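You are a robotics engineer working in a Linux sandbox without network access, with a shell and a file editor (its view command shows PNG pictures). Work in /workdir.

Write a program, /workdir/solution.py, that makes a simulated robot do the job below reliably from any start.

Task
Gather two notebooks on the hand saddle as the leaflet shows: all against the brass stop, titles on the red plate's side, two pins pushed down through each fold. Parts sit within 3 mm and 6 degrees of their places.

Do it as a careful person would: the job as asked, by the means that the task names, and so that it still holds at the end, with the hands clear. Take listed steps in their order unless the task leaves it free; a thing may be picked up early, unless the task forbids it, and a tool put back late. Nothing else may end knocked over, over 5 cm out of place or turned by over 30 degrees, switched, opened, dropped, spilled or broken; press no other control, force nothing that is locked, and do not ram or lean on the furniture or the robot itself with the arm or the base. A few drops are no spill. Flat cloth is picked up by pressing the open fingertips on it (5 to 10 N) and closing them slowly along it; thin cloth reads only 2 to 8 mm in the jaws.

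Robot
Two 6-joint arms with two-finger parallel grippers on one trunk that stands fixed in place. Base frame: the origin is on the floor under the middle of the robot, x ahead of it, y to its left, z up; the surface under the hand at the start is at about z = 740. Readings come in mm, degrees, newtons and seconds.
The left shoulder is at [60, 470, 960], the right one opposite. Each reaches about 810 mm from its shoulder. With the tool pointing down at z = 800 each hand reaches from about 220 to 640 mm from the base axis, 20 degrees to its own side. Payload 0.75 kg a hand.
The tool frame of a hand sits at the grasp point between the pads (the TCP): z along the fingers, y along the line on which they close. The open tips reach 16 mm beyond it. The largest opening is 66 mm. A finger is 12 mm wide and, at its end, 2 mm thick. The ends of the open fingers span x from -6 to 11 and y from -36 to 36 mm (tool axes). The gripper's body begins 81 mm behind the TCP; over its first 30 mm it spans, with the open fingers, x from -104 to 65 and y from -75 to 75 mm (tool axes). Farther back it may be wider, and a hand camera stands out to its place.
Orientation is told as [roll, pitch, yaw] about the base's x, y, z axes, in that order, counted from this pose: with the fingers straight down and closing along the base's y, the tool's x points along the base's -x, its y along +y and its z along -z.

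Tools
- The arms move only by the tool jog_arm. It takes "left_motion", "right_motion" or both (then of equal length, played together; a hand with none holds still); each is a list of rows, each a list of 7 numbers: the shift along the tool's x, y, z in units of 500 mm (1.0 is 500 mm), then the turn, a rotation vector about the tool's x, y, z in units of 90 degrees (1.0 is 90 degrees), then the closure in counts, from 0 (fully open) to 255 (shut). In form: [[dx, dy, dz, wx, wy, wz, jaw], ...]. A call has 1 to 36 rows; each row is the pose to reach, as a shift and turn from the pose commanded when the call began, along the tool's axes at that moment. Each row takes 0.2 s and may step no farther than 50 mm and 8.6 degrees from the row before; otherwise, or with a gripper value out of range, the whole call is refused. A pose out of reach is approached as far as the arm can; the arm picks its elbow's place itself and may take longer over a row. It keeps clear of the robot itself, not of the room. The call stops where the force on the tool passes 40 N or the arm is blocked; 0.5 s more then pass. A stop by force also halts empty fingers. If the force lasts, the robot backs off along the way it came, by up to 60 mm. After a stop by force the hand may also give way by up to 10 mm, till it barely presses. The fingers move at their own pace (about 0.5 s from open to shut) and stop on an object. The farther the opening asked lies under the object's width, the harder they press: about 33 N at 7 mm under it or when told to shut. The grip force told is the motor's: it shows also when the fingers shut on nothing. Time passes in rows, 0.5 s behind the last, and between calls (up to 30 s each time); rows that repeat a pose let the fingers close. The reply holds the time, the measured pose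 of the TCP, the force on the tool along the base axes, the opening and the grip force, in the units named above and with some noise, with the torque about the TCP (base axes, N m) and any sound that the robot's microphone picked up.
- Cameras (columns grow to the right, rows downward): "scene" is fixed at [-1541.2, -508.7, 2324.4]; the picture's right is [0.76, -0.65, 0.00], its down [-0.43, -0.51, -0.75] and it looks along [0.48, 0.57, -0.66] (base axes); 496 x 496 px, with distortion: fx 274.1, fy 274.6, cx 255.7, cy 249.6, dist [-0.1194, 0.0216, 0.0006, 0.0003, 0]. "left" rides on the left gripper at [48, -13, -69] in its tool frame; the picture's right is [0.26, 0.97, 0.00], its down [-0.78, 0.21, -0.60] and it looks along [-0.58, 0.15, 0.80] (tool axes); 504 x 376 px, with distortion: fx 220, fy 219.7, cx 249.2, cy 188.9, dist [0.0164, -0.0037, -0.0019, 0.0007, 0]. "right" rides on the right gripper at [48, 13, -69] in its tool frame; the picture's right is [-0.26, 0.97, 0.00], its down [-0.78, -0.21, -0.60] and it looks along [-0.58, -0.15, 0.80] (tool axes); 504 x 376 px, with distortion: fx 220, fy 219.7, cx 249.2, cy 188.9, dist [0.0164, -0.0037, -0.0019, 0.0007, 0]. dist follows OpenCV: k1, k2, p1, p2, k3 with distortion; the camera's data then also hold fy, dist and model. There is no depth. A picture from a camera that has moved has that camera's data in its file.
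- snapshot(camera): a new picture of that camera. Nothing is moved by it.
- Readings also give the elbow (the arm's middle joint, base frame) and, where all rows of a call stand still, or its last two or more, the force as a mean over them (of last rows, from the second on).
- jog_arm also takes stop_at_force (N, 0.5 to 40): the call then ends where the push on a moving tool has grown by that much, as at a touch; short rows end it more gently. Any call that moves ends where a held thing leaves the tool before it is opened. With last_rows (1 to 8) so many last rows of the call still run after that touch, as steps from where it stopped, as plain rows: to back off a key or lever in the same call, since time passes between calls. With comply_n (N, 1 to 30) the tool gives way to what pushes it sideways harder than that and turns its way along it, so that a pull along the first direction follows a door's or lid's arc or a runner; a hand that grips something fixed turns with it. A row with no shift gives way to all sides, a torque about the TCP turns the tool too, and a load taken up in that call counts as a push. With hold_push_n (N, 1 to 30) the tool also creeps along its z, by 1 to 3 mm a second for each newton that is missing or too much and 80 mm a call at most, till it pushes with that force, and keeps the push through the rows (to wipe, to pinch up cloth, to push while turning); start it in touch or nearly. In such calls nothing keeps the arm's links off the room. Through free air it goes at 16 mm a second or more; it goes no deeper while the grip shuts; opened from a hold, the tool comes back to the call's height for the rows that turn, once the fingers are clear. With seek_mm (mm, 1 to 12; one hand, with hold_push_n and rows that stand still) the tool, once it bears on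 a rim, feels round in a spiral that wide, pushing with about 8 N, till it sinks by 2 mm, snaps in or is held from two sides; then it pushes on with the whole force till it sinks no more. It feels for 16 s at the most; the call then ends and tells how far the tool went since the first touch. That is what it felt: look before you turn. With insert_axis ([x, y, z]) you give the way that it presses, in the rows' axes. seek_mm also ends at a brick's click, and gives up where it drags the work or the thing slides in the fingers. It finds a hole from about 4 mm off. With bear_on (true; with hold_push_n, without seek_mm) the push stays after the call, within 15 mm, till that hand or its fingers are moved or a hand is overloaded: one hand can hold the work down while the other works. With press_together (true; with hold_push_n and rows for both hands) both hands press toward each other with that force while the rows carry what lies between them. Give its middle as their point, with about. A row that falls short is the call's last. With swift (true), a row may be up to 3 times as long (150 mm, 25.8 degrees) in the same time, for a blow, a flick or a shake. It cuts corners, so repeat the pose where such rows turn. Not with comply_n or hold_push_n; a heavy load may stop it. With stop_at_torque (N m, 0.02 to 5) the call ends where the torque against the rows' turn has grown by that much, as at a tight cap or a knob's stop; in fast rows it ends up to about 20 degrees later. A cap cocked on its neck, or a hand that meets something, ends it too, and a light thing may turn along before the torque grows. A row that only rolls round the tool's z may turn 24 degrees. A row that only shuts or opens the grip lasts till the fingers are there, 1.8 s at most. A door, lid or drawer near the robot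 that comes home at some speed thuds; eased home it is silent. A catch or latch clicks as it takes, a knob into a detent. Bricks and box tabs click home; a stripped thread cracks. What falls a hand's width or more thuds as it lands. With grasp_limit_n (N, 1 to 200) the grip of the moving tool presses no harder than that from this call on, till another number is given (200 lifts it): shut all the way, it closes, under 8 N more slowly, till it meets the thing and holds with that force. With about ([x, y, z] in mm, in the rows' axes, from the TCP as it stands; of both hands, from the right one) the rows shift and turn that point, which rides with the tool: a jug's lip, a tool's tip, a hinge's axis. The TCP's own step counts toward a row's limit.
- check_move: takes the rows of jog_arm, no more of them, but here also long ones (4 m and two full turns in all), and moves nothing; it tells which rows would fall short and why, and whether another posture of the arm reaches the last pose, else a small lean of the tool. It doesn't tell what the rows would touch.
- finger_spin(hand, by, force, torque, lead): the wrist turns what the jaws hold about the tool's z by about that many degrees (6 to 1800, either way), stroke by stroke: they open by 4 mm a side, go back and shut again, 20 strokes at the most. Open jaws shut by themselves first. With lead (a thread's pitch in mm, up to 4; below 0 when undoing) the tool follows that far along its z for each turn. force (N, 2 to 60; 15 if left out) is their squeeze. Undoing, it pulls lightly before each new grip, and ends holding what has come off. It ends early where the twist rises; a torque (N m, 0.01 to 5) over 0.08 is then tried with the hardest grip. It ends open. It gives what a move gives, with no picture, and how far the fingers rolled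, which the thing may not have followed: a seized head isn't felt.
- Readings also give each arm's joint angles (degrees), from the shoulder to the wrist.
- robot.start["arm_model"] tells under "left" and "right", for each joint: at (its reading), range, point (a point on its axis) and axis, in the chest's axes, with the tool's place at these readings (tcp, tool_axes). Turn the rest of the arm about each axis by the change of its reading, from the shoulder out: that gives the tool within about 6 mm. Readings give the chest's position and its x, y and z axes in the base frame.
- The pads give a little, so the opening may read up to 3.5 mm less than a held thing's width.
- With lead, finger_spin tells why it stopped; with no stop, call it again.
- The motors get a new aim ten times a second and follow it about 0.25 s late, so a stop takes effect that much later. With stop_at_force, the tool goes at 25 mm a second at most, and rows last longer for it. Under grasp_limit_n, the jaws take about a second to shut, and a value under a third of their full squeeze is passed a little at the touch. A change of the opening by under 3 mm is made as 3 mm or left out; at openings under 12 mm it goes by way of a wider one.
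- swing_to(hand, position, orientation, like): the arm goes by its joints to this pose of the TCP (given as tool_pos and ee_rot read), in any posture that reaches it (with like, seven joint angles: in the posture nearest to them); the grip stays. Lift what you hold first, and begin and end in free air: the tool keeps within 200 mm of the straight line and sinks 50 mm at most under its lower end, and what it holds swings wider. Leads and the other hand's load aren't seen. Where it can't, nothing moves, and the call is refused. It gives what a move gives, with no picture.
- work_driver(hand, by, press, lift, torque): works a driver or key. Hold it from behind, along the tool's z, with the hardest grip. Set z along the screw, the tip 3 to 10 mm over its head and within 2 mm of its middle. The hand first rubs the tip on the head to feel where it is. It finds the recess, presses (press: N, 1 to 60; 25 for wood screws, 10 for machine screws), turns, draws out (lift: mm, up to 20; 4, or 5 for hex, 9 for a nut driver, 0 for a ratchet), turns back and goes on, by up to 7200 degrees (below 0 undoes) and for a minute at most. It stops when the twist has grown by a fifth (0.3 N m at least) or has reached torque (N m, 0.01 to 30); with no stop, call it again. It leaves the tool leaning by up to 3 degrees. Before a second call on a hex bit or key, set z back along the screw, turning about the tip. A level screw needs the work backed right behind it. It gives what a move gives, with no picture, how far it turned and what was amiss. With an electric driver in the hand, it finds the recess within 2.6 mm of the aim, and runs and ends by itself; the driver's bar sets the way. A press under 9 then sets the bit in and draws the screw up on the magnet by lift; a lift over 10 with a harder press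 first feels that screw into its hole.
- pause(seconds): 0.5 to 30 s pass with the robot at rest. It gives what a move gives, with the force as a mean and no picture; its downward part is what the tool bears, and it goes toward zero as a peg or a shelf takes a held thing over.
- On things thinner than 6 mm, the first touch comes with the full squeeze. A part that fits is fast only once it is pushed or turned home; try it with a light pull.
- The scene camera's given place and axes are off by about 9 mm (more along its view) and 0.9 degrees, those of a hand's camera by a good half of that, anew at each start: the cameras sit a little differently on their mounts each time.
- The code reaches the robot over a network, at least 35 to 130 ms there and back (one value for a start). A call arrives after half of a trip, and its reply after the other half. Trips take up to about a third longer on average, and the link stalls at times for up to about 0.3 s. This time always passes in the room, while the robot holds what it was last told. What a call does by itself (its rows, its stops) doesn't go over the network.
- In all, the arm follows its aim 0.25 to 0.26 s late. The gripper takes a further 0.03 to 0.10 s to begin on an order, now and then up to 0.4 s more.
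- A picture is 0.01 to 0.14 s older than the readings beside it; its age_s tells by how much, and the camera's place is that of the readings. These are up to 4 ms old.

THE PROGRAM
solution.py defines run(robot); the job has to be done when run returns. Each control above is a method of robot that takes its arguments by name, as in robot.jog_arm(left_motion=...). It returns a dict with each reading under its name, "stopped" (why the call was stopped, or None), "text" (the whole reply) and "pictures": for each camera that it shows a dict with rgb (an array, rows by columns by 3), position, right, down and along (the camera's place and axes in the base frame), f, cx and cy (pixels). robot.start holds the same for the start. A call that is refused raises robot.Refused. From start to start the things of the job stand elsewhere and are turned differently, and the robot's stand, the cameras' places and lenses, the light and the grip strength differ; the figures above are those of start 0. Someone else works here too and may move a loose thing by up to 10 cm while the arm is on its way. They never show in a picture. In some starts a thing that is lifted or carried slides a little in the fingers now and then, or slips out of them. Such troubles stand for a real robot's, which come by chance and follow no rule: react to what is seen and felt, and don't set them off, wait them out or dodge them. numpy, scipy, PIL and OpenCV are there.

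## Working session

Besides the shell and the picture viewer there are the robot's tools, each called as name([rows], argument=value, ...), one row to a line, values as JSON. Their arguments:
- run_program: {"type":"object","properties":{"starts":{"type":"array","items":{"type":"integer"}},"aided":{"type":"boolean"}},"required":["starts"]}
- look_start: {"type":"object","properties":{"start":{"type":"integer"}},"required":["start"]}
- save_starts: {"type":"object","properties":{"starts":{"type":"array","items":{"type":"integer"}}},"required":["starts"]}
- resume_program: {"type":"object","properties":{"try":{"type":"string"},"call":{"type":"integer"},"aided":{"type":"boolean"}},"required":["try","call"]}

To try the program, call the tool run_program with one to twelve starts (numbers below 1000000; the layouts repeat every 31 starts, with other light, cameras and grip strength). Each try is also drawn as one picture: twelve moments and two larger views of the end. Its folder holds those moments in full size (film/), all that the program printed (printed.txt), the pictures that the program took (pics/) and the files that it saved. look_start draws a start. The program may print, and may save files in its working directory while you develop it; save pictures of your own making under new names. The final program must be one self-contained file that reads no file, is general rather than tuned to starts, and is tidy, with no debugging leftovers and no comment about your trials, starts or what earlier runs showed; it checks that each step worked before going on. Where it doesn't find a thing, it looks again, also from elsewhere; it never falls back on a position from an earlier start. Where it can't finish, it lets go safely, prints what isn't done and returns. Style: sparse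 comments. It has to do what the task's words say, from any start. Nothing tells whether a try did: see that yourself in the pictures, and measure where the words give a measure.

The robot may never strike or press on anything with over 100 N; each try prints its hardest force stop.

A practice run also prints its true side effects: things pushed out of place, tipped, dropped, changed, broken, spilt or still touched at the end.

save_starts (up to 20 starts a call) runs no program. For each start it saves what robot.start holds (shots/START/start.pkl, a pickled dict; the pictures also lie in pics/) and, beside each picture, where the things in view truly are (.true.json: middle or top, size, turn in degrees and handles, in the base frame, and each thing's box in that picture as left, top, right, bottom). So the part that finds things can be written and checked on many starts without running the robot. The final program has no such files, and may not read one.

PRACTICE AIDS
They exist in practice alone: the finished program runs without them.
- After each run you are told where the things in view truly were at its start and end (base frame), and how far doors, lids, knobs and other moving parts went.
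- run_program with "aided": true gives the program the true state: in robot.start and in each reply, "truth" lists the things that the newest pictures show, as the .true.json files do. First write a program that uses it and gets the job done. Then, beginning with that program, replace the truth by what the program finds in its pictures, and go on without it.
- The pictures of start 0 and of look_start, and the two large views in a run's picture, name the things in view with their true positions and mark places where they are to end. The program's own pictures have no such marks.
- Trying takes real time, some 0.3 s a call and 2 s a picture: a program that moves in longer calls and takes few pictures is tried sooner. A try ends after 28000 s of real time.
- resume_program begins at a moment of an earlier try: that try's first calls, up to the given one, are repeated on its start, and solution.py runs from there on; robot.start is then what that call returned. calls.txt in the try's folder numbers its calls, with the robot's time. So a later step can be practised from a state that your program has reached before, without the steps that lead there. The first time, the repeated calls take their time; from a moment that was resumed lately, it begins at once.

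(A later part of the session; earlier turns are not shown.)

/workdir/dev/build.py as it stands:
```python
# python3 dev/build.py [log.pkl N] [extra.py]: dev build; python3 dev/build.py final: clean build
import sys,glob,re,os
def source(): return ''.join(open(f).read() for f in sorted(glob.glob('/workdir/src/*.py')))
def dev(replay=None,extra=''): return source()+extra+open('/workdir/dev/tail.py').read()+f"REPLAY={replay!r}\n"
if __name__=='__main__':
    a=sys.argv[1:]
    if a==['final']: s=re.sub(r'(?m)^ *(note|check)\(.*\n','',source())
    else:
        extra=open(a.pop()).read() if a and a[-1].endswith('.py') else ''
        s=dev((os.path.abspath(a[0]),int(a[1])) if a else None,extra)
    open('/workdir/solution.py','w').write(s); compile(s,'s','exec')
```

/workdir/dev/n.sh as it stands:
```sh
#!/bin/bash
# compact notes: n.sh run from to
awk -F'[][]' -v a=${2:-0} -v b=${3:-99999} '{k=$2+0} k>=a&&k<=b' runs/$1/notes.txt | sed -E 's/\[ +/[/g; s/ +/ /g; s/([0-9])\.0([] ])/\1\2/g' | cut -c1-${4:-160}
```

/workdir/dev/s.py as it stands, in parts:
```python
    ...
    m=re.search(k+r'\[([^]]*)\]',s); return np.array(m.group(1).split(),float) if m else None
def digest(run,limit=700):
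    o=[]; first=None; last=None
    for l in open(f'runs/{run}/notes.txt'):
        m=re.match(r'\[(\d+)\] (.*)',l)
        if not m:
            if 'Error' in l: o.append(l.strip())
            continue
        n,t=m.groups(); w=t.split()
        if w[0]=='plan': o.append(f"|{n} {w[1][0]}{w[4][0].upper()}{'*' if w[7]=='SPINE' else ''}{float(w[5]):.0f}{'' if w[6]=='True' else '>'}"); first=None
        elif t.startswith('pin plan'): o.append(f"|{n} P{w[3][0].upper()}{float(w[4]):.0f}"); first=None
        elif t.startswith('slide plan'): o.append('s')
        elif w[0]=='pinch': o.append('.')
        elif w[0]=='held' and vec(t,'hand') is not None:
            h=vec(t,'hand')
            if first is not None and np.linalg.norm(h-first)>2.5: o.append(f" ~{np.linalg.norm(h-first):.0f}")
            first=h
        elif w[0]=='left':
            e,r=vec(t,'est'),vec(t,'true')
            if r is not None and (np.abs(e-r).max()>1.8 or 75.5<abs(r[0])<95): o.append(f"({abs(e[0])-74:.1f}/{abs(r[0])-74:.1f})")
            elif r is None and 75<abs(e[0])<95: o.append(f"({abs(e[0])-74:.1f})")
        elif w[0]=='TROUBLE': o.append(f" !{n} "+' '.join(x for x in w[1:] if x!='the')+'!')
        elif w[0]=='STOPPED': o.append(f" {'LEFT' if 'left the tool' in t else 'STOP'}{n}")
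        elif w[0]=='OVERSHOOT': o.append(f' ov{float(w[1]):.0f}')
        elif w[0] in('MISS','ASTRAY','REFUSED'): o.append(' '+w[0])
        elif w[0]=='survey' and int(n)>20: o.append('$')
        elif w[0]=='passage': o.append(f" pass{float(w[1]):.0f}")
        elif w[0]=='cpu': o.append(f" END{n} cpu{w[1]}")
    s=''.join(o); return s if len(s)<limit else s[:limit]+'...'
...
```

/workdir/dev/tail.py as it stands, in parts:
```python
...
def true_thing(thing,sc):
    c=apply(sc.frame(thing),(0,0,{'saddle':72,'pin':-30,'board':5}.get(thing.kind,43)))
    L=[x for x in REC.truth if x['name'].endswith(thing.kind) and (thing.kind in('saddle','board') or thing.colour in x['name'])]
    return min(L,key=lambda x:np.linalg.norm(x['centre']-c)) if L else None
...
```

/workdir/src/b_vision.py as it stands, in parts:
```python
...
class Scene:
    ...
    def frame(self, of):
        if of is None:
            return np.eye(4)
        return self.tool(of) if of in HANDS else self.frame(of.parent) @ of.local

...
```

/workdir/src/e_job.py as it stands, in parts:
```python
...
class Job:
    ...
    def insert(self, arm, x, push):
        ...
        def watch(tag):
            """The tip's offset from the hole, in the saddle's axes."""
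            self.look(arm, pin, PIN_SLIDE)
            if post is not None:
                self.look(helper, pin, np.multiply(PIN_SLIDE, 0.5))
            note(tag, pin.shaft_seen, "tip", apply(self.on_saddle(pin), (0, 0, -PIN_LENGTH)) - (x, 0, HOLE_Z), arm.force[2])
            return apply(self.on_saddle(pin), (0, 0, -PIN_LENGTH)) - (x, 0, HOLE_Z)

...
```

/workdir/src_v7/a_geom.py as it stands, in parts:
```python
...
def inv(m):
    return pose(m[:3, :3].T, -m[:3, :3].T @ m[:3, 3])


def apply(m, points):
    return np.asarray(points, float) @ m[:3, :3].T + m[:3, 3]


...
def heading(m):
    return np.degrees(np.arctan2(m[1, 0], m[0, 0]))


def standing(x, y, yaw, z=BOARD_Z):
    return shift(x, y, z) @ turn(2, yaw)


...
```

run_program(starts=[5,18,6,17,23], aided=true)

```text
start 5: the program ran to its end; ended at 1517 s after 976 calls; force stops 0; side effects: none; picture: runs/036_start5/film.png
truly, at the start (base frame, mm): gathering saddle middle [578.0, 67.0, 824.0], turned 118.0 degrees; white folded section middle [374.0, 365.0, 795.0], turned -88.0 degrees; white folded section middle [623.0, -238.0, 795.0], turned -92.0 degrees; yellow folded section middle [383.0, -79.0, 795.0], turned 85.0 degrees; yellow folded section middle [646.0, 410.0, 788.0], turned -82.0 degrees; blue folded section middle [504.0, 438.0, 795.0], turned 101.0 degrees; blue folded section middle [361.0, -316.0, 795.0], turned -70.0 degrees; teal folded cover middle [333.0, 169.0, 788.0], turned -97.0 degrees; purple folded cover middle [513.0, -349.0, 795.0], turned -60.0 degrees; red register pin middle [361.0, 68.0, 782.0], turned -88.0 degrees; red register pin middle [363.0, 18.0, 782.0], turned -88.0 degrees; red register pin middle [416.0, 70.0, 782.0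], turned -88.0 degrees; red register pin middle [418.0, 20.0, 782.0], turned -88.0 degrees; gathering board middle [488.0, 48.0, 757.0], turned -88.0 degrees
truly, at the end (base frame, mm): gathering saddle middle [578.0, 67.0, 824.0], turned 118.0 degrees; white folded section middle [613.0, 1.0, 836.0], turned -62.0 degrees; white folded section middle [542.0, 133.0, 836.0], turned -62.0 degrees; yellow folded section middle [613.0, 2.0, 840.0], turned 118.0 degrees; yellow folded section middle [542.0, 133.0, 840.0], turned -62.0 degrees; blue folded section middle [542.0, 133.0, 844.0], turned -62.0 degrees; blue folded section middle [613.0, 2.0, 844.0], turned -62.0 degrees; teal folded cover middle [613.0, 2.0, 848.0], turned 118.0 degrees; purple folded cover middle [542.0, 133.0, 848.0], turned 118.0 degrees; red register pin middle [629.0, -29.0, 879.0], turned 147.0 degrees; red register pin middle [596.0, 33.0, 879.0], turned -58.0 degrees
truly, parts that move: brown mailer right inner wall turns from 90 (shut) to 0 (open) degrees: -0 at the start, -0 to -0 on the way, -0 at the end; brown mailer right lid wing turns from 90 (shut) to 0 (open) degrees: 0 at the start, 0 to 0 on the way, 0 at the end
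GOOD 8 bad

start 18: the program ran to its end; ended at 2285 s after 1450 calls; force stops 0; side effects: none; picture: runs/036_start18/film.png
truly, at the start (base frame, mm): gathering saddle middle [568.0, 19.0, 824.0], turned 118.0 degrees; white folded section middle [386.0, 357.0, 795.0], turned -91.0 degrees; white folded section middle [634.0, -251.0, 788.0], turned 79.0 degrees; yellow folded section middle [378.0, -113.0, 795.0], turned -91.0 degrees; yellow folded section middle [625.0, 304.0, 795.0], turned 58.0 degrees; blue folded section middle [490.0, 325.0, 795.0], turned -91.0 degrees; blue folded section middle [375.0, -283.0, 795.0], turned -91.0 degrees; teal folded cover middle [369.0, 191.0, 795.0], turned -100.0 degrees; purple folded cover middle [476.0, -367.0, 795.0], turned 87.0 degrees; red register pin middle [360.0, 61.0, 782.0], turned -91.0 degrees; red register pin middle [359.0, 11.0, 782.0], turned -91.0 degrees; red register pin middle [415.0, 60.0, 782.0], turned -91.0 degrees; red register pin middle [414.0, 10.0, 782.0], turned -91.0 degrees; gathering board middle [486.0, 35.0, 757.0], turned -91.0 degrees
truly, at the end (base frame, mm): gathering saddle middle [568.0, 19.0, 824.0], turned 117.0 degrees; white folded section middle [534.0, 84.0, 836.0], turned -63.0 degrees; white folded section middle [604.0, -50.0, 836.0], turned 117.0 degrees; yellow folded section middle [603.0, -49.0, 840.0], turned -63.0 degrees; yellow folded section middle [534.0, 84.0, 840.0], turned -63.0 degrees; blue folded section middle [534.0, 84.0, 844.0], turned -63.0 degrees; blue folded section middle [603.0, -48.0, 844.0], turned 117.0 degrees; teal folded cover middle [603.0, -47.0, 848.0], turned 117.0 degrees; purple folded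 cover middle [534.0, 84.0, 848.0], turned 117.0 degrees; red register pin middle [709.0, 117.0, 746.0], turned 139.0 degrees; red register pin middle [415.0, 60.0, 782.0], turned -91.0 degrees; red register pin middle [414.0, 10.0, 782.0], turned -91.0 degrees; address label middle [569.0, 655.0, 816.0], turned -90.0 degrees
truly, parts that move: brown mailer right inner wall turns from 90 (shut) to 0 (open) degrees: -0 at the start, -0 to -0 on the way, -0 at the end; brown mailer right outer wall turns from 90 (shut) to 0 (open) degrees: -0 at the start, -0 to -0 on the way, -0 at the end; brown mailer right front ear turns from 90 (shut) to 0 (open) degrees: -0 at the start, -0 to -0 on the way, -0 at the end; brown mailer right back ear turns from 90 (shut) to 0 (open) degrees: 0 at the start, 0 to 0 on the way, 0 at the end; brown mailer right lid wing turns from 90 (shut) to 0 (open) degrees: 0 at the start, 0 to 0 on the way, 0 at the end
Not done, as a pin or its hole cannot be reached. Still to place: red pin, red pin, red pin
GOOD 7 bad white[-78  -1  84]a0 yellow[-76   0  88]a0 red[  23 -170   -6]a90 red[106 118  30]a4

start 6: the program ran to its end; ended at 2938 s after 1934 calls; force stops 1, the hardest at 40 N; side effects: none; picture: runs/036_start6/film.png
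truly, at the start (base frame, mm): gathering saddle middle [599.0, 48.0, 824.0], turned -102.0 degrees; white folded section middle [416.0, 346.0, 795.0], turned -91.0 degrees; white folded section middle [633.0, -271.0, 795.0], turned -124.0 degrees; yellow folded section middle [402.0, -69.0, 795.0], turned 169.0 degrees; yellow folded section middle [628.0, 352.0, 795.0], turned -86.0 degrees; blue folded section middle [520.0, 315.0, 795.0], turned -91.0 degrees; blue folded section middle [427.0, -329.0, 795.0], turned -96.0 degrees; teal folded cover middle [405.0, 125.0, 795.0], turned -14.0 degrees; purple folded cover middle [515.0, -265.0, 795.0], turned -91.0 degrees; red register pin middle [392.0, 50.0, 782.0], turned -90.0 degrees; red register pin middle [391.0, 0.0, 782.0], turned -90.0 degrees; red register pin middle [447.0, 49.0, 782.0], turned -90.0 degrees; red register pin middle [446.0, -1.0, 782.0], turned -90.0 degrees; gathering board middle [518.0, 25.0, 757.0], turned -91.0 degrees
truly, at the end (base frame, mm): gathering saddle middle [595.0, 44.0, 824.0], turned -102.0 degrees; white folded section middle [611.0, 117.0, 836.0], turned -102.0 degrees; white folded section middle [580.0, -29.0, 836.0], turned -102.0 degrees; yellow folded section middle [580.0, -29.0, 840.0], turned -102.0 degrees; yellow folded section middle [611.0, 117.0, 840.0], turned -102.0 degrees; blue folded section middle [611.0, 116.0, 844.0], turned -102.0 degrees; blue folded section middle [580.0, -30.0, 844.0], turned 78.0 degrees; teal folded cover middle [611.0, 118.0, 848.0], turned -102.0 degrees; purple folded cover middle [580.0, -29.0, 848.0], turned -102.0 degrees; red register pin middle [388.0, 45.0, 782.0], turned -90.0 degrees; red register pin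 middle [388.0, -5.0, 782.0], turned -90.0 degrees; red register pin middle [443.0, 45.0, 782.0], turned -90.0 degrees; red register pin middle [716.0, -96.0, 746.0], turned 43.0 degrees
truly, parts that move: brown mailer right inner wall turns from 90 (shut) to 0 (open) degrees: -0 at the start, -0 to -0 on the way, -0 at the end; brown mailer right outer wall turns from 90 (shut) to 0 (open) degrees: -0 at the start, -0 to -0 on the way, -0 at the end; brown mailer right front ear turns from 90 (shut) to 0 (open) degrees: -0 at the start, -0 to -0 on the way, -0 at the end; brown mailer right back ear turns from 90 (shut) to 0 (open) degrees: 0 at the start, 0 to 0 on the way, 0 at the end; brown mailer right lid wing turns from 90 (shut) to 0 (open) degrees: 0 at the start, 0 to 0 on the way, 0 at the end
Not done, as a pin or its hole cannot be reached. Still to place: red pin, red pin, red pin, red pin
GOOD 8 bad red[  42 -203   30]a7 red[  91 -192   30]a7 red[  31 -149   30]a7 red[112 147  -6]a90

start 17: the program ran to its end; ended at 1132 s after 756 calls; force stops 0; side effects: none; picture: runs/036_start17/film.png
truly, at the start (base frame, mm): gathering saddle middle [596.0, 67.0, 824.0], turned -87.0 degrees; white folded section middle [314.0, 261.0, 788.0], turned -81.0 degrees; white folded section middle [602.0, -293.0, 795.0], turned -102.0 degrees; yellow folded section middle [367.0, -144.0, 795.0], turned -176.0 degrees; yellow folded section middle [595.0, 411.0, 795.0], turned 7.0 degrees; blue folded section middle [456.0, 351.0, 795.0], turned 99.0 degrees; blue folded section middle [359.0, -317.0, 795.0], turned 112.0 degrees; teal folded cover middle [460.0, 186.0, 795.0], turned -98.0 degrees; purple folded cover middle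 [489.0, -261.0, 795.0], turned -87.0 degrees; red register pin middle [348.0, 46.0, 782.0], turned -87.0 degrees; red register pin middle [350.0, -3.0, 782.0], turned -87.0 degrees; red register pin middle [403.0, 49.0, 782.0], turned -87.0 degrees; red register pin middle [405.0, -1.0, 782.0], turned -87.0 degrees; gathering board middle [475.0, 29.0, 757.0], turned -87.0 degrees
truly, at the end (base frame, mm): gathering saddle middle [596.0, 67.0, 824.0], turned -87.0 degrees; white folded section middle [592.0, 141.0, 836.0], turned -87.0 degrees; white folded section middle [600.0, -7.0, 836.0], turned -87.0 degrees; yellow folded section middle [600.0, -7.0, 840.0], turned -87.0 degrees; yellow folded section middle [592.0, 141.0, 840.0], turned 93.0 degrees; blue folded section middle [592.0, 141.0, 844.0], turned 93.0 degrees; blue folded section middle [600.0, -7.0, 844.0], turned 93.0 degrees; teal folded cover middle [592.0, 142.0, 848.0], turned -87.0 degrees; purple folded cover middle [600.0, -8.0, 848.0], turned -87.0 degrees; red register pin middle [599.0, 27.0, 879.0], turned -55.0 degrees; red register pin middle [602.0, -42.0, 879.0], turned -79.0 degrees; red register pin middle [594.0, 106.0, 879.0], turned -50.0 degrees; red register pin middle [591.0, 176.0, 879.0], turned -65.0 degrees; address label middle [519.0, 705.0, 816.0], turned -90.0 degrees
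truly, parts that move: brown mailer right inner wall turns from 90 (shut) to 0 (open) degrees: -0 at the start, -0 to -0 on the way, -0 at the end; brown mailer right wall top turns from 90 (shut) to 0 (open) degrees: -0 at the start, -0 to -0 on the way, -0 at the end; brown mailer right lid wing turns from 90 (shut) to 0 (open) degrees: 0 at the start, 0 to 0 on the way, 0 at the end
GOOD 11 bad

start 23: the program ran to its end; ended at 1509 s after 1035 calls; force stops 0; side effects: cover teal on the floor; picture: runs/036_start23/film.png
truly, at the start (base frame, mm): gathering saddle middle [567.0, 68.0, 824.0], turned -86.0 degrees; white folded section middle [338.0, 384.0, 788.0], turned 89.0 degrees; white folded section middle [609.0, -179.0, 795.0], turned -86.0 degrees; yellow folded section middle [413.0, -93.0, 795.0], turned -86.0 degrees; yellow folded section middle [633.0, 312.0, 795.0], turned -155.0 degrees; blue folded section middle [516.0, 439.0, 795.0], turned -23.0 degrees; blue folded section middle [425.0, -263.0, 795.0], turned -86.0 degrees; teal folded cover middle [376.0, 196.0, 795.0], turned 141.0 degrees; purple folded cover middle [528.0, -225.0, 795.0], turned -86.0 degrees; red register pin middle [380.0, 79.0, 782.0], turned -86.0 degrees; red register pin middle [383.0, 29.0, 782.0], turned -86.0 degrees; red register pin middle [435.0, 83.0, 782.0], turned -86.0 degrees; gathering board middle [507.0, 64.0, 757.0], turned -86.0 degrees
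truly, at the end (base frame, mm): gathering saddle middle [567.0, 68.0, 824.0], turned -86.0 degrees; white folded section middle [562.0, 142.0, 836.0], turned 94.0 degrees; white folded section middle [572.0, -10.0, 836.0], turned -86.0 degrees; yellow folded section middle [572.0, -7.0, 840.0], turned 94.0 degrees; yellow folded section middle [562.0, 142.0, 840.0], turned 94.0 degrees; blue folded section middle [562.0, 142.0, 844.0], turned -86.0 degrees; blue folded section middle [572.0, -6.0, 844.0], turned -86.0 degrees; teal folded cover middle [-202.0, 295.0, 15.0], turned 157.0 degrees; purple folded cover middle [528.0, -225.0, 795.0], turned -86.0 degrees; red register pin middle [380.0, 79.0, 782.0], turned -86.0 degrees; red register pin middle [383.0, 29.0, 782.0], turned -86.0 degrees; red register pin middle [435.0, 83.0, 782.0], turned -86.0 degrees; red register pin middle [438.0, 33.0, 782.0], turned -86.0 degrees
truly, parts that move: brown mailer right inner wall turns from 90 (shut) to 0 (open) degrees: -0 at the start, -0 to -0 on the way, -0 at the end; brown mailer right front ear turns from 90 (shut) to 0 (open) degrees: -0 at the start, -0 to -0 on the way, -0 at the end
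Not done, as the teal cover is not to be seen standing. Still to place: teal cover, purple cover, red pin, red pin, red pin, red pin
GOOD 5 bad white[78  0 84]a0 teal[-280 -751 -737]a117 purple[290 -59  43]a0 red[ -24 -186   30]a4
```

```bash
cd /workdir; sed -i 's/limit=700/limit=1300/' dev/s.py; python3 dev/s.py 036
```

```text
036_start5 |19 wL*22 !23 white section is not where it was!$|43 wL*22. ~3 LEFT65 ov6|68 wR*9>. LEFT87...|107 wL4s.|145 yL*9.. LEFT172|175 yL*20. LEFT191 !191 left arm was stopped on its way!$|213 yL*20. ~4 LEFT235(2.6/0.7)s.(1.9/-0.2)s.(1.8/-0.2)s....s..s.....|366 bR16> pass44|384 bL*15 ov-6 ov-8.(2.9/2.1)s...s.. LEFT462....|484 bL5 ov8 ov18 !488 blue section is not where it was!$|511 bL4 ov8 ~4 ov10(23.3/27.1)s.|546 pR4>|566 pL3s.|605 tL*18. ~3|631 PL0|703 PL2|734 PL0|810 PR3 !896 a pin is not down in its hole!$$|939 PR11 pass6 ASTRAY END976 cpu142 :: GOOD 8 bad
036_start6 |19 wR2s.|54 wL2 ~3 ov-8s... LEFT102(5.9/5.6)s....(2.5/1.7)s....... LEFT188.... ov4(3.3/2.7)s.... LEFT246... LEFT265.. ov4|276 yL2 ov10s........ LEFT349 ov-30s. LEFT361 ov-30s.... ov-32s. ov-30s....... LEFT462 ov-30s.........|522 yR4 ~7 ov-6(33.3/31.3)s.|556 bR2 ~11s.....(1.2/1.7)|610 bL2s. LEFT643(19.4/19.2)s............ !713 fingers find no hold on blue section!$$$s............ !853 fingers find no hold on blue section!$$$s... LEFT937.... LEFT959..... !982 fingers find no hold on blue section!$$$s....|1073 tL5 ~7(30.0/28.4)s... LEFT1111(17.7/17.0)s.. LEFT1138.. LEFT1149......(15.3/15.0)s..|1201 pR1 ~4s.(0.6/1.7)|1237 PR2 ASTRAY STOP1250 !1280 a pin is not down in its hole!$$$|1341 PNinf !1341 a pin or its hole cannot be reached!$$$|1400 PNinf !1400 a pin or its hole cannot be reached!$$$|1459 PNinf !1459 a pin or its hole cannot be reached!$$$|1518 PNinf !1518 a pin or its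 hole cannot be reached!$$$|1578 PNinf !1578 a pin or its hole cannot be reached!$$$|1637 PNinf !1637 a pin or its hole cannot be reached!$$$|1696 PNinf !1696 a pin or its hole cannot be reached!$$$|1755 PNinf !1755 a pin or its hole cannot be reached!$$$|1814 PNinf !1814 a pin or its hole cannot be reached!$$$|1873 PNinf !1873 a pin or its hole cannot be reached!$$$|1932 PNinf !1932 a pin or its hole cannot b... :: Not done, as a pin or its hole cannot be reached. Still to place: red pin, red pin, red pin, red pin / GOOD 8 bad red[  42 -203   30]a7 red[  91 -192   30]a7 red[  31 -149   30]a7 red[112 147  -6]a90
036_start17 |19 wR2(33.3/35.2)s....|77 wL2(32.0/42.2)s.|113 yL*5>.|131 yL1s...|180 yR*6>.|199 yR2 ~3s...|249 bR2 pass44s.|287 bL2s.|324 tL1 ov-38(78.3/37.2)|344 tL1 ov38s..|386 pR2s...... ov-8....|483 PL3 !524 a pin is not down in its hole!$$$|585 PL2|614 PL3|650 PR2|710 PL0 END756 cpu97 :: GOOD 11 bad
036_start18 |19 wR9s.. LEFT59(1.2/1.6)|62 wL2 ~3s..|101 yL*7.. ~7|135 yR*12>...|163 yR9s...(1.9/1.6)s.. LEFT232...|250 bR9 ~6s... LEFT297(20.6/20.8)s. LEFT312|315 bL2 ~3s.|350 pR4>|368 pL3 ASTRAY pass7 ~5s...|418 tL11>|436 tR9 ~7s ov-8.. LEFT484.. LEFT492 ov-36(15.1/1.6)s.. ov-20. ov-10 !519 teal cover is not where it was!$$$s ov-6 ov-26. !589 teal cover is not where it was!$$$s ov-6 ov-6.... LEFT678 ov-26(19.9/3.8)s ov-8.. LEFT700 ov-10|703 PL0|733 PR2 MISS !797 a pin is not down in its hole!$$$|858 PNinf !858 a pin or its hole cannot be reached!$$$|917 PNinf !917 a pin or its hole cannot be reached!$$$|976 PNinf !976 a pin or its hole cannot be reached!$$$|1035 PNinf !1035 a pin or its hole cannot be reached!$$$|1094 PNinf !1094 a pin or its hole cannot be reached!$$$|1153 PNinf !1153 a pin or its hole cannot be reached!$$$|1212 PNinf !1212 a pin or its hole cannot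 be reached!$$$|1271 PNinf !1271 a pin or its hole cannot be reached!$$$|1330 PNinf !1330 a pin or its hole cannot be reached!$$$|1389 PNinf !1389 a pin or its hole cannot be reached!$$$|1448 PNinf !1448 a pin or its hole cannot be reached! END1450 cpu331 :: Not done, as a pin or its hole cannot be reached. Still to place: red pin, red pin, red pin / GOOD 7 bad white[-78  -1  84]a0 yellow[-76   0  88]a0 red[  23 -170   -6]a90 red[106 118  30]a4
036_start23 |19 wR5s.. LEFT60..(8.1/5.2)s ov10.|86 wL2s.|122 yL*5>.|139 yL2s.|177 yR*5>.|198 yR2s. LEFT233 ov-32(36.7/34.3)s..(2.1/0.2)s... LEFT285..|296 bR2 pass13 ~3s... ov4(1.9/3.2)s.|357 bL2s... LEFT397s.|413 tL*5... LEFT436 !436 left arm was stopped on its way!$$$ !494 teal cover is not to be seen standing!$$$ !548 teal cover is not to be seen standing!$$$ !602 teal cover is not to be seen standing!$$$ !656 teal cover is not to be seen standing!$$$ !710 teal cover is not to be seen standing!$$$ !764 teal cover is not to be seen standing!$$$ !818 teal cover is not to be seen standing!$$$ !872 teal cover is not to be seen standing!$$$ !926 teal cover is not to be seen standing!$$$ !980 teal cover is not to be seen standing!$$$ !1034 teal cover is not to be seen standing! END1035 cpu228 :: ot to be seen standing. Still to place: teal cover, purple cover, red pin, red pin, red pin, red pin / GOOD 5 bad white[78  0 84]a0 teal[-280 -751 -737]a117 purple[290 -59  43]a0 red[ -24 -186   30]a4
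```

```bash
cd /workdir; dev/n.sh 036_start6 1237 1281 200; echo; dev/n.sh 036_start17 483 525 200;  echo; dev/n.sh 036_start18 745 797 200; echo; dev/n.sh 036_start5 810 897 150 | tail -12
```

```text
[1237] left purple sup0.78/50 S0.93/157 est[74.6 0.1 96] rpy[-0.1 -0 -0] true[75.7 -0.3 96] y0 t0
[1237] pin plan 39 right 2.5 along36 across-37 off39 cam+1
[1239] pick red sup0.90/20 S0.74/117 est[82.3 -140.9 29.9] rpy[0.3 -2 -77.4] true[79.7 -139.5 30] y12 t7
[1241] pick red sup1.00/38 S0.75/116 est[80.7 -140.4 29.6] rpy[1.6 -3 -77.5] true[79.7 -139.5 30] y12 t7
[1243] pick red sup0.97/40 S0.82/84 est[80.2 -140.3 29.9] rpy[4.1 -4.4 -77.5] true[79.7 -139.5 30] y12 t7
[1248] grip 11.4
[1249] ASTRAY [43.8 38.5 94.6 79.1 19.6 -95.3] [43.8 32.9 94.6 79 20.6 -94.8]
[1250] STOPPED stopped (right hand): the force on the tool passed its limit at 40 N (the readings are from after the stop); the commanded pose is now the measured one
[1251] held red sup0.68/25 S0.93/74 est[87.6 -144.4 34.3] rpy[2.3 -4.5 -77.2] true[80.7 -139.3 34] y3 t9 hand[10.4 -1.9 35.3] F[1.8 1.7 -1.2] o11.7
[1253] saddle 38 0.87
[1255] odd teal0.43/37
[1258] odd teal0.44/36 purple0.43/30
[1258] near 8 tip [-1.9 3.3 17.6] 0.0
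[1268] near 8 tip [-0.8 0.3 6.1] -0.9
[1270] odd purple0.30/44
[1271] odd purple0.23/30
[1271] sunk 7 tip [1.2 0.8 -9.5] -1.0
[1274] odd purple0.27/30
[1274] deep 5 tip [-2.7 3.4 -15.2] 4.6
[1279] done red sup0.00/30 S1.00/28 est[39 0.1 127.5] rpy[0 -0 0] true[111.8 147.5 -6] y-35 t90
[1280] TROUBLE a pin is not down in its hole

[483] left purple sup0.83/60 S0.75/174 est[74.8 0.1 96] rpy[-0.2 -0 -0.1] true[75.1 0.1 96] y0 t0
[483] pin plan 39 left 2.9 along-38 across-27 off39 cam-1
[486] pick red sup1.00/30 S0.90/139 est[9.1 -193.9 29.3] rpy[0.3 -3 86.9] true[7.9 -193.7 30] y0 t4
[488] pick red sup1.00/36 S0.86/121 est[9.9 -193.9 29.1] rpy[0.2 -3.1 87] true[7.9 -193.7 30] y0 t4
[490] pick red sup0.93/41 S0.81/90 est[9.2 -193.9 29.2] rpy[3.3 -2 87] true[7.9 -193.7 30] y0 t4
[494] grip 11.5
[496] held red sup0.73/30 S0.88/139 est[8.2 -196.9 67.5] rpy[4.7 1.9 87] true[7.7 -196.7 68] y3 t1 hand[14.5 0.7 28.4] F[0.6 0.5 -3.1] o11.5
[498] saddle 20 1.0
[499] saddle 106 0.89
[504] near 8 tip [0.8 -1.6 6.1] -1.0
[512] near 8 tip [0.8 1 8.2] 1.0
[515] sunk 6 tip [-0.1 -1.6 -7.6] 3.0
[518] deep 4 tip [1.2 0.3 -16.5] -1.0
[523] done red sup0.97/33 S0.92/24 est[41.8 1.7 130.7] rpy[0.5 0.3 0] true[40.1 0.9 131] y31 t4
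[524] TROUBLE a pin is not down in its hole

[745] held red sup1.00/24 S0.71/66 est[135 164.7 73.7] rpy[5.6 -2.2 62.8] true[132.7 165.8 73] y-28 t5 hand[15.1 2.5 32] F[2.1 1.8 -4.5] o11.6
[747] saddle 50 0.78
[752] near 5 tip [3.7 -0.3 14.4] 0.6
[761] near 6 tip [-0.2 0.4 5.2] 0.3
[765] near 7 tip [-0.1 0 4.7] 0.2
[768] sunk 7 tip [-0.4 -0.3 -7.8] 2.0
[771] deep 3 tip [0.6 -2.1 -13.6] -0.2
[771] MISS True 0.5
[774] near 5 tip [0.1 -0 10.9] -3.4
[779] near 5 tip [-0.2 -0.9 8.7] 0.9
[785] near 5 tip [-1.1 -0.8 7] -0.4
[788] sunk 5 tip [-1.4 -0.1 -10.3] 1.2
[791] deep 3 tip [-2.3 -3.4 -20.9] 4.0
[796] done red sup0.00/28 S1.00/20 est[-39.2 0 126.8] rpy[0 0 0] true[38.5 0.6 127] y-9 t2
[797] TROUBLE a pin is not down in its hole

[831] near 2 tip [0.4 -3.1 10.6] -0.4
[837] near 3 tip [-0.7 -2.4 7.8] 0.2
[844] near 2 tip [-0.8 -2.1 10.4] -1.5
[850] near 3 tip [-0.9 -2.6 9.3] 0.7
[857] near 3 tip [-0 -1.9 7.5] 0.4
[861] near 3 tip [-0.3 -2.9 10.8] 1.1
[866] near 3 tip [-0.9 -2.4 7.4] -0.4
[876] near 3 tip [-1.8 -2.9 8.4] -1.7
[887] sunk 4 tip [-2.8 0.6 -8.1] 2.9
[890] deep 2 tip [-1.2 -3.2 -17.2] -2.0
[895] done red sup0.00/32 S0.92/24 est[-109.2 0 126.8] rpy[0 0.1 -0] true[-39.4 0.5 127] y4 t2
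[896] TROUBLE a pin is not down in its hole
```

```bash
cd /workdir; cat >> dev/tail.py <<'E'
def truerr(job,pin):
    sc=job.scene; t,s=true_thing(pin,sc),true_thing(job.saddle,sc)
    if not(t and s): return ''
    S=sc.frame(job.saddle); yaw=s['yaw']+180*(np.cos(np.radians(s['yaw']-heading(S)))<0); m=inv(S)@sc.frame(pin)
    return f"err{apply(m,(0,0,-30))-apply(inv(standing(*s['centre'][:2],yaw)),t['centre'])} tilt{np.degrees(np.arccos(m[2,2])):.0f}/{t['tilt']}"
E
sed -i 's/- (x, 0, HOLE_Z), arm.force\[2\])/- (x, 0, HOLE_Z), arm.force[2], truerr(self, pin))/' src/e_job.py; export OMP_NUM_THREADS=1; (python3 dev/rp.py runs/036_start6/log.pkl > /tmp/o6 2>&1 & python3 dev/rp.py runs/036_start18/log.pkl > /tmp/o18 2>&1; wait); (python3 dev/rp.py runs/036_start5/log.pkl > /tmp/o5 2>&1 & python3 dev/rp.py runs/036_start17/log.pkl > /tmp/o17 2>&1; wait); for k in 6 18 5 17; do grep -E "near|sunk|deep|DIVERG" /tmp/o$k | sed -E 's/\[ +/[/g; s/ +/ /g' | awk '{if($2=="near"){l=$0}else{if(l)print l; l=""; print}}'; echo; done
```

```text
[1268] near 8 tip [-0.8 0.3 6.1] -0.9 err[3.9 -4.2 2.1] tilt1/3
[1271] sunk 7 tip [1.2 0.8 -9.5] -1.0 err[4.5 -4.5 2.5] tilt1/2
[1274] deep 5 tip [-2.7 3.4 -15.2] 4.6 err[4.4 -4.0 2.7] tilt1/3

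[721] near 10 tip [-1.0 -0.9 8.1] 1.1 err[0.4 0.8 0.1] tilt0/1
[724] sunk 7 tip [1.4 0.4 -16.2] -0.7 err[0.1 1.2 -0.2] tilt3/1
[727] deep 6 tip [0.6 0.1 -21.3] -0.8 err[1.2 0.9 -0.3] tilt1/1
[765] near 7 tip [-0.1 0.0 4.7] 0.2 err[0.8 2.2 0.7] tilt2/1
[768] sunk 7 tip [-0.4 -0.3 -7.8] 2.0 err[1.0 2.6 1.2] tilt2/1
[771] deep 3 tip [0.6 -2.1 -13.6] -0.2 err[1.0 2.8 0.4] tilt1/4
[785] near 5 tip [-1.1 -0.8 7.0] -0.4 err[0.7 2.4 0.0] tilt1/4
[788] sunk 5 tip [-1.4 -0.1 -10.3] 1.2 err[0.8 3.3 0.7] tilt1/4
[791] deep 3 tip [-2.3 -3.4 -20.9] 4.0 err[0.1 3.0 0.1] tilt1/5

[691] near 10 tip [-0.0 -0.9 7.7] 1.4 err[-0.1 -0.8 0.6] tilt2/1
[694] sunk 8 tip [1.8 0.2 -13.8] 1.4 err[-0.3 -0.5 0.2] tilt0/0
[697] deep 4 tip [0.9 0.2 -27.0] 0.9 err[0.1 0.0 0.0] tilt0/0
[722] near 10 tip [-2.0 -1.0 11.0] -0.6 err[-0.4 0.6 1.0] tilt1/2
[725] sunk 8 tip [0.3 -0.4 -11.8] 1.9 err[-0.3 0.5 1.1] tilt1/1
[728] deep 5 tip [-0.4 0.5 -19.9] -0.4 err[-0.6 0.5 0.1] tilt1/1
[798] near 9 tip [0.1 -1.0 8.2] 0.7 err[-0.2 0.5 1.2] tilt0/1
[801] sunk 7 tip [1.2 -0.1 -11.0] 2.2 err[-0.2 0.3 1.0] tilt2/1
[804] deep 5 tip [0.5 -0.1 -22.5] -0.7 err[-0.2 0.2 0.5] tilt0/0
[876] near 3 tip [-1.8 -2.9 8.4] -1.7 err[-0.9 -2.7 -1.6] tilt1/8
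[887] sunk 4 tip [-2.8 0.6 -8.1] 2.9 err[-0.8 -1.4 -1.2] tilt4/7
[890] deep 2 tip [-1.2 -3.2 -17.2] -2.0 err[-1.0 -2.2 -1.2] tilt0/11
[960] near 5 tip [-0.5 -0.7 6.0] 1.7 err[-0.2 -0.4 3.0] tilt1/0
[963] sunk 3 tip [-0.1 0.1 -16.9] 2.0 err[-0.1 -1.3 3.1] tilt3/2
[966] deep 2 tip [-0.5 -1.1 -25.4] 2.5 err[-0.8 -1.2 3.6] tilt0/1

[512] near 8 tip [0.8 1.0 8.2] 1.0 err[-0.0 0.5 0.2] tilt1/1
[515] sunk 6 tip [-0.1 -1.6 -7.6] 3.0 err[-0.1 -0.6 0.3] tilt2/1
[518] deep 4 tip [1.2 0.3 -16.5] -1.0 err[-0.4 -0.0 0.5] tilt1/3
[602] near 8 tip [-0.6 1.2 5.6] 2.6 err[0.4 -0.3 0.6] tilt1/0
[605] sunk 7 tip [-1.6 -0.9 -11.5] 3.5 err[0.1 0.3 0.5] tilt1/1
[608] deep 3 tip [-0.6 0.1 -25.5] 3.3 err[-0.5 -1.0 0.5] tilt0/0
[638] near 9 tip [1.1 0.9 8.9] -0.7 err[-0.0 -0.1 -0.1] tilt0/1
[641] sunk 3 tip [0.7 -0.2 -14.0] 1.8 err[-0.2 -0.5 0.0] tilt1/1
[644] deep 5 tip [1.3 0.4 -18.9] -1.6 err[0.1 -0.3 0.1] tilt0/0
[698] near 9 tip [-0.2 1.2 9.9] -2.4 err[-1.0 0.6 -0.1] tilt1/0
[701] sunk 4 tip [0.5 -0.0 -13.0] -1.3 err[-0.9 0.4 0.0] tilt1/2
[704] deep 5 tip [-0.7 1.8 -19.7] 0.7 err[-0.0 0.3 0.3] tilt0/1
[741] near 7 tip [1.1 1.4 12.3] -2.0 err[0.8 -0.7 -0.7] tilt1/1
[744] sunk 5 tip [0.1 0.4 -12.1] 2.9 err[0.6 -0.7 0.9] tilt1/1
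[747] deep 3 tip [0.7 0.6 -20.8] 1.0 err[0.8 -0.2 0.2] tilt0/0
```

```bash
cd /workdir; export OMP_NUM_THREADS=1; CROP=200 python3 dev/rp.py runs/036_start18/log.pkl 2 3 747 749 764 765 790 791 >/dev/null; ls -la /tmp/a.png
```

```text
-rw-r--r-- 1 agent agent 1327602 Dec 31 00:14 /tmp/a.png
```

View /tmp/a.png

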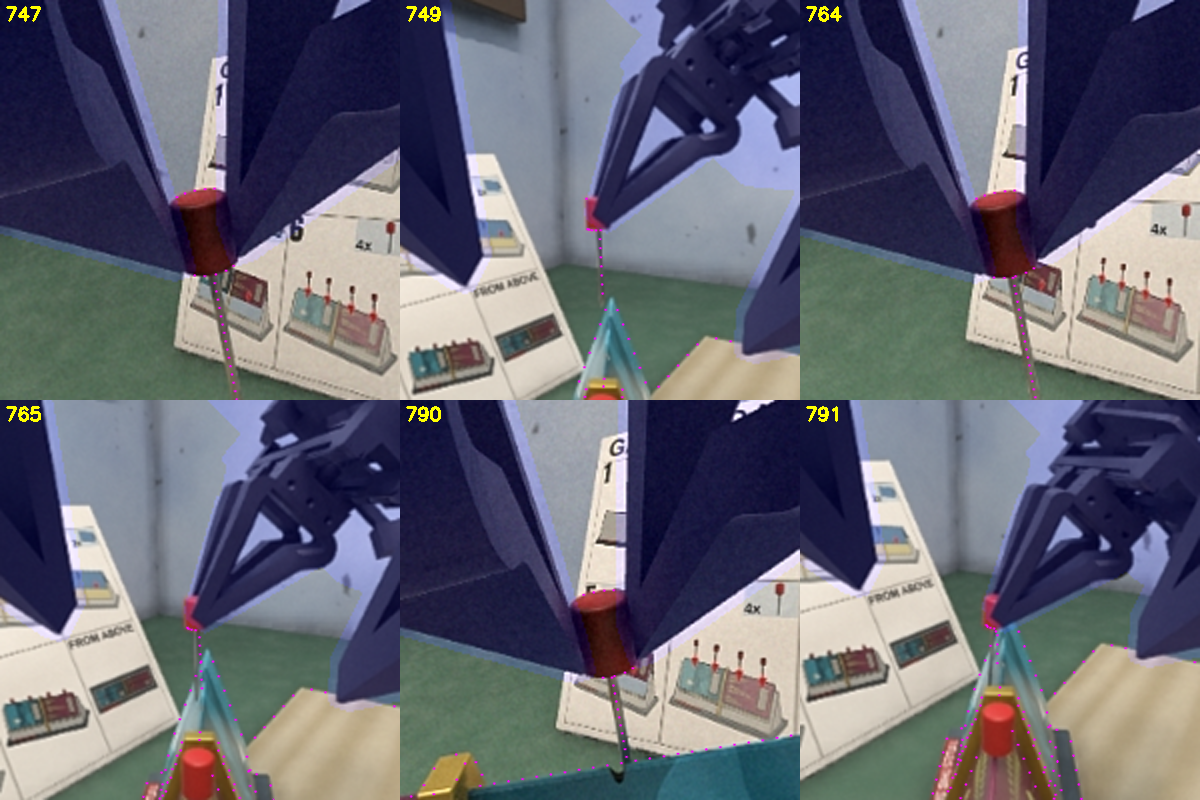

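```bash
cd /workdir; export OMP_NUM_THREADS=1; grep -E "left teal" /tmp/o18 | tail -2 | cut -c1-170; grep -E "left (teal|purple)" /tmp/o6 | tail -2 | cut -c1-170;  grep -E "left (teal|purple)" /tmp/o5 | tail -2 | cut -c1-170; (CROP=240 python3 dev/rp.py runs/036_start6/log.pkl 1.7 3 1253 1267 1268 >/dev/null; cp /tmp/a.png /tmp/b.png;  CROP=240 python3 dev/rp.py runs/036_start5/log.pkl 1.7 3 875 876 890 >/dev/null; python3 -c "
import cv2,numpy as np
cv2.imwrite('/tmp/a.png',np.vstack([cv2.imread('/tmp/b.png'),cv2.imread('/tmp/a.png')]))")
```

```text
[681] left teal sup0.81/42 S0.94/93 est[-93.9  -0.2  95.9] rpy[ 0.2 -3.4  0.6] true[-77.8   0.6  96.0] y0 t0
[703] left teal sup0.93/29 S0.94/94 est[-74.7   0.0  96.0] rpy[ 0.2 -0.1  0.1] true[-74.7   0.1  96.0] y0 t0
[1222] left purple sup0.92/49 S0.86/81 est[106.9   0.2  96.0] rpy[-0.3 -0.4 -0.0] true[107.3   0.3  96.0] y0 t0
[1237] left purple sup0.78/50 S0.93/157 est[74.6  0.1 96.0] rpy[-0.1 -0.0 -0.0] true[75.7 -0.3 96.0] y0 t0
[605] left purple sup0.74/42 S0.81/140 est[73.8 -0.1 96.0] rpy[ 0.1 -0.0 -0.2] true[74.7 -0.1 96.0] y0 t0
[631] left teal sup0.89/35 S0.77/13 est[-74.3   0.1  96.0] rpy[ 0.0 -0.0 -0.0] true[-73.8  -0.4  96.0] y0 t0
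```

View /tmp/a.png

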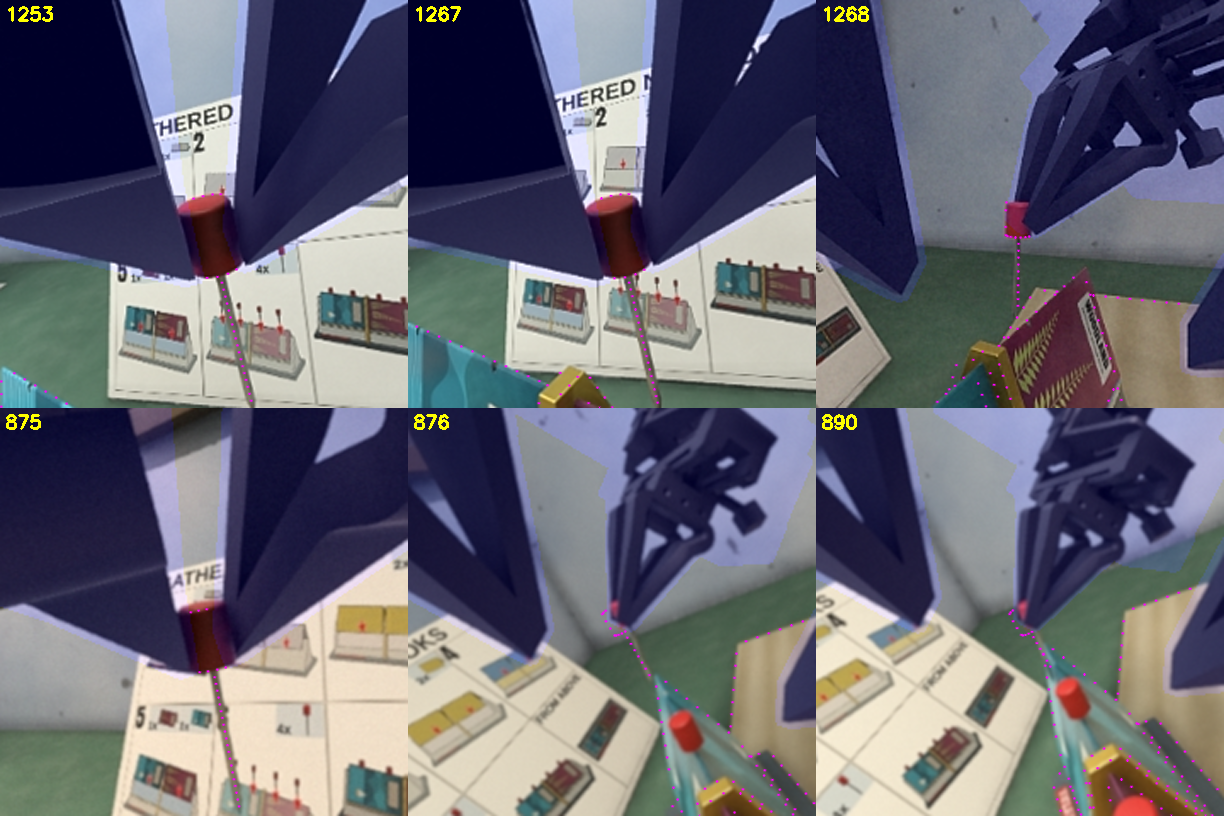

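```bash
cd /workdir; dev/n.sh 036_start23 413 436 200 | grep -v -E "facing|pick"; dev/n.sh 036_start5 175 191 200 | grep -v -E "facing|pick"; dev/n.sh 036_start6 630 860 200 | grep -E "pinch|slid|plan" | awk '{if($2=="pinch") printf "%s/%s ", $3,$4; else print}'; echo; dev/n.sh 036_start6 80 522 200 | grep -E "pinch|slid|plan|left " | awk '{if($2=="pinch") printf "%s/%s ", $3,$4; else print substr($0,1,110)}'
```

```text
[413] left blue sup1.00/41 S0.99/137 est[-73.9 0.1 92] rpy[-0.1 -0 -0.1] true[-74.2 0.2 92] y0 t0
[413] plan teal cover -1 left 5.3 True SPINE along-35 across-0 off4 cam+1 [0 0 0 -77 -0 53]
[415] odd steel0.39/71
[421] pinch 0.1 -1.3:5.3
[428] pinch 0.2 0.1:5.0
[432] pinch 0.9 0.8:4.1
[433] lifted 4.1
[435] held teal sup0.93/44 S0.00/0 est[-141.6 -182.6 92.4] rpy[-0.1 -1.1 46.9] true[-142.1 -182.5 92] y47 t1 hand[-26.3 0.1 49.3] F[4 -2.5 -3.6] o4.1
[436] STOPPED stopped in row 9 (left hand): the held thing left the tool; the commanded pose is now the measured one
[436] TROUBLE the left arm was stopped on its way
[175] left yellow sup0.98/43 S0.70/164 est[74.8 0.3 88] rpy[0.2 0 0.1] true[74.7 -0.1 88] y0 t0
[175] plan yellow section -1 left 19.6 True SPINE along40 across-0 off-4 cam+1 [-12 0 0 -77 -17.9 46.9]
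[187] pinch 0.5 1.5:4.0
[188] lifted 4.0
[190] held yellow sup0.90/41 S0.00/0 est[-36.2 241.3 88.5] rpy[0 0.2 -33.7] true[-36.9 241.6 89] y-33 t0 hand[35.3 2.3 47.2] F[0.2 -1 -5] o4.0
[191] STOPPED stopped in row 5 (left hand): the held thing left the tool; the commanded pose is now the measured one
[191] TROUBLE the left arm was stopped on its way
[632] slide plan blue section left 8.4 along35 across16 off16 cam-1
-0.3/1.6:3.6 [643] slid 0.0
[646] slide plan blue section left 8.5 along35 across16 off16 cam-1
-0.3/1.0:3.0 -0.4/-0.7:5.1 0.2/1.3:3.0 -0/0.2:3.3 -0.6/0.7:3.0 -0.7/0.7:4.8 0.7/5.0:0.0 1.5/2.9:3.0 1.4/2.4:3.0 1.1/3.8:0.0 1/1.4:3.0 0.3/0.9:3.0 [771] slide plan blue section left 8.7 along35 across16 off16 cam-1
-0.2/5.7:0.0 1.6/5.9:0.0 2.3/8.5:0.0 4.2/9.3:0.0 5.5/6.2:0.0 4.1/5.9:0.0 3.4/5.8:0.3 3.1/6.8:0.6 3.5/5.5:0.0 2.9/5.7:0.0 2.8/4.4:0.0 1.9/3.8:0.0 
0/2.0:2.4 -0.2/1.3:3.3 0.1/2.8:3.6 [102] STOPPED stopped in row 9 (left hand): the held thing left the tool; the commanded pose is now the measur
[102] slid 0.0
[105] left white sup1.00/50 S0.78/172 est[-79.9 -0.1 84] rpy[-0 0 -0] true[-79.6 -0.6 84] y0 t0
[105] slide plan white section left 8.5 along35 across16 off16 cam-1
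0.1/-3.1:7.2 0.7/2.1:3.0 0.6/1.7:3.0 0.4/0.6:4.5 [131] slid 4.2
[134] left white sup1.00/55 S0.89/179 est[-76.5 0.2 84] rpy[-0 -0 -0.1] true[-75.7 0.3 84] y0 t0
[134] slide plan white section left 8.6 along35 across16 off16 cam-1
0.4/2.3:2.4 0.1/4.2:3.0 1.6/4.9:0.0 1.8/3.2:3.0 1.7/2.2:3.0 1.1/5.0:0.0 1.6/2.3:3.0 [188] STOPPED stopped in row 3 (left hand): the held thing left the tool; the commanded pose is now the measur
1.1/4.8:0.0 1.6/-0.3:5.1 1.3/4.4:1.8 1.4/1.3:4.2 [210] slid 3.3
[213] left white sup1.00/55 S0.85/182 est[-77.3 0.1 83.9] rpy[-0.1 0 -0.1] true[-76.7 0.1 84] y0 t0
[213] slide plan white section left 8.5 along35 across16 off16 cam-1
1.4/2.2:2.4 0.5/1.7:3.3 0.5/2.0:3.0 0.5/1.7:3.0 [246] STOPPED stopped in row 3 (left hand): the held thing left the tool; the commanded pose is now the measur
0.3/4.7:0.0 1.1/4.4:0.3 1.3/2.6:3.0 [265] STOPPED stopped in row 4 (left hand): the held thing left the tool; the commanded pose is now the measur
1.1/5.2:0.0 1.8/1.4:3.3 [273] slid 3.0
[276] left white sup1.00/55 S0.82/183 est[-74.2 -0 83.9] rpy[0 0.1 -0.1] true[-73.5 -0.3 84] y0 t0
[276] plan yellow section -1 left 2.2 True LEAF along-32 across-20 off-65 cam+1 [8 -0 0 -106 3.5 64.2]
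[300] left yellow sup1.00/51 S0.73/78 est[-107 0 88] rpy[0 0 -0] true[-106.3 -0.1 88] y0 t0
[300] slide plan yellow section left 8.3 along-30 across-16 off-16 cam+1
1.8/1.8:3.3 1.1/1.9:3.0 0.7/1.5:3.0 0.3/4.3:0.0 0.9/1.4:3.0 0.3/-0.0:4.8 0.7/1.3:2.7 -0.1/1.1:4.2 [349] STOPPED stopped in row 4 (left hand): the held thing left the tool; the commanded pose is now the measur
[349] slid 0.0
[352] left yellow sup1.00/51 S0.88/156 est[-108.2 0.1 88] rpy[0 0 -0.2] true[-108.3 -0.5 88] y0 t0
[352] slide plan yellow section left 8.3 along-30 across-16 off-16 cam+1
-0.1/0.3:4.2 [361] STOPPED stopped in row 5 (left hand): the held thing left the tool; the commanded pose is now the measur
[361] slid 0.0
[364] left yellow sup0.96/49 S0.85/164 est[-108.3 0.2 88] rpy[0 0.1 -0.2] true[-108.3 -0.5 88] y0 t0
[364] slide plan yellow section left 8.3 along-30 across-16 off-16 cam+1
-0.1/1.1:3.3 -0/1.2:3.0 -0.2/-0.4:5.1 0.5/0.8:3.6 [393] slid 3.3
[396] left yellow sup1.00/49 S0.88/143 est[-107.5 0.1 88] rpy[-0 -0.1 -0.1] true[-107.3 -0.3 88] y0 t0
[396] slide plan yellow section left 8.3 along-30 across-16 off-16 cam+1
0.5/1.1:3.6 [408] slid 3.9
[411] left yellow sup1.00/52 S0.88/173 est[-106.7 0 88] rpy[0.1 0.1 -0] true[-106.3 -0.1 88] y0 t0
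[411] slide plan yellow section left 8.3 along-30 across-16 off-16 cam+1
0.5/1.8:3.0 0.4/1.5:3.0 0.2/4.1:0.0 0.8/3.9:0.0 0.8/1.4:3.0 0.3/1.4:3.0 0.1/-0.6:4.8 [462] STOPPED stopped in row 5 (left hand): the held thing left the tool; the commanded pose is now the measur
[462] slid 0.0
[465] left yellow sup0.96/51 S0.87/160 est[-107 0 88] rpy[0 0.1 -0.1] true[-106.3 -0.1 88] y0 t0
[465] slide plan yellow section left 8.4 along-30 across-16 off-16 cam+1
0.1/1.1:3.3 0/1.4:3.0 -0/1.3:3.0 -0.1/1.3:3.0 -0.2/1.5:3.0 -0.1/0.8:3.0 -0.4/1.2:3.0 -0.4/1.2:3.0 -0.3/0.8:3.3 [519] slid 3.0
[522] left yellow sup0.98/48 S0.89/161 est[-74.1 -0 88] rpy[0 -0 -0.1] true[-73.8 0.7 88] y0 t0
[522] plan yellow section 1 right 4.4 True LEAF along-40 across20 off-65 cam-1 [-0 12.6 179.6 106 -3.5 64.2]
```

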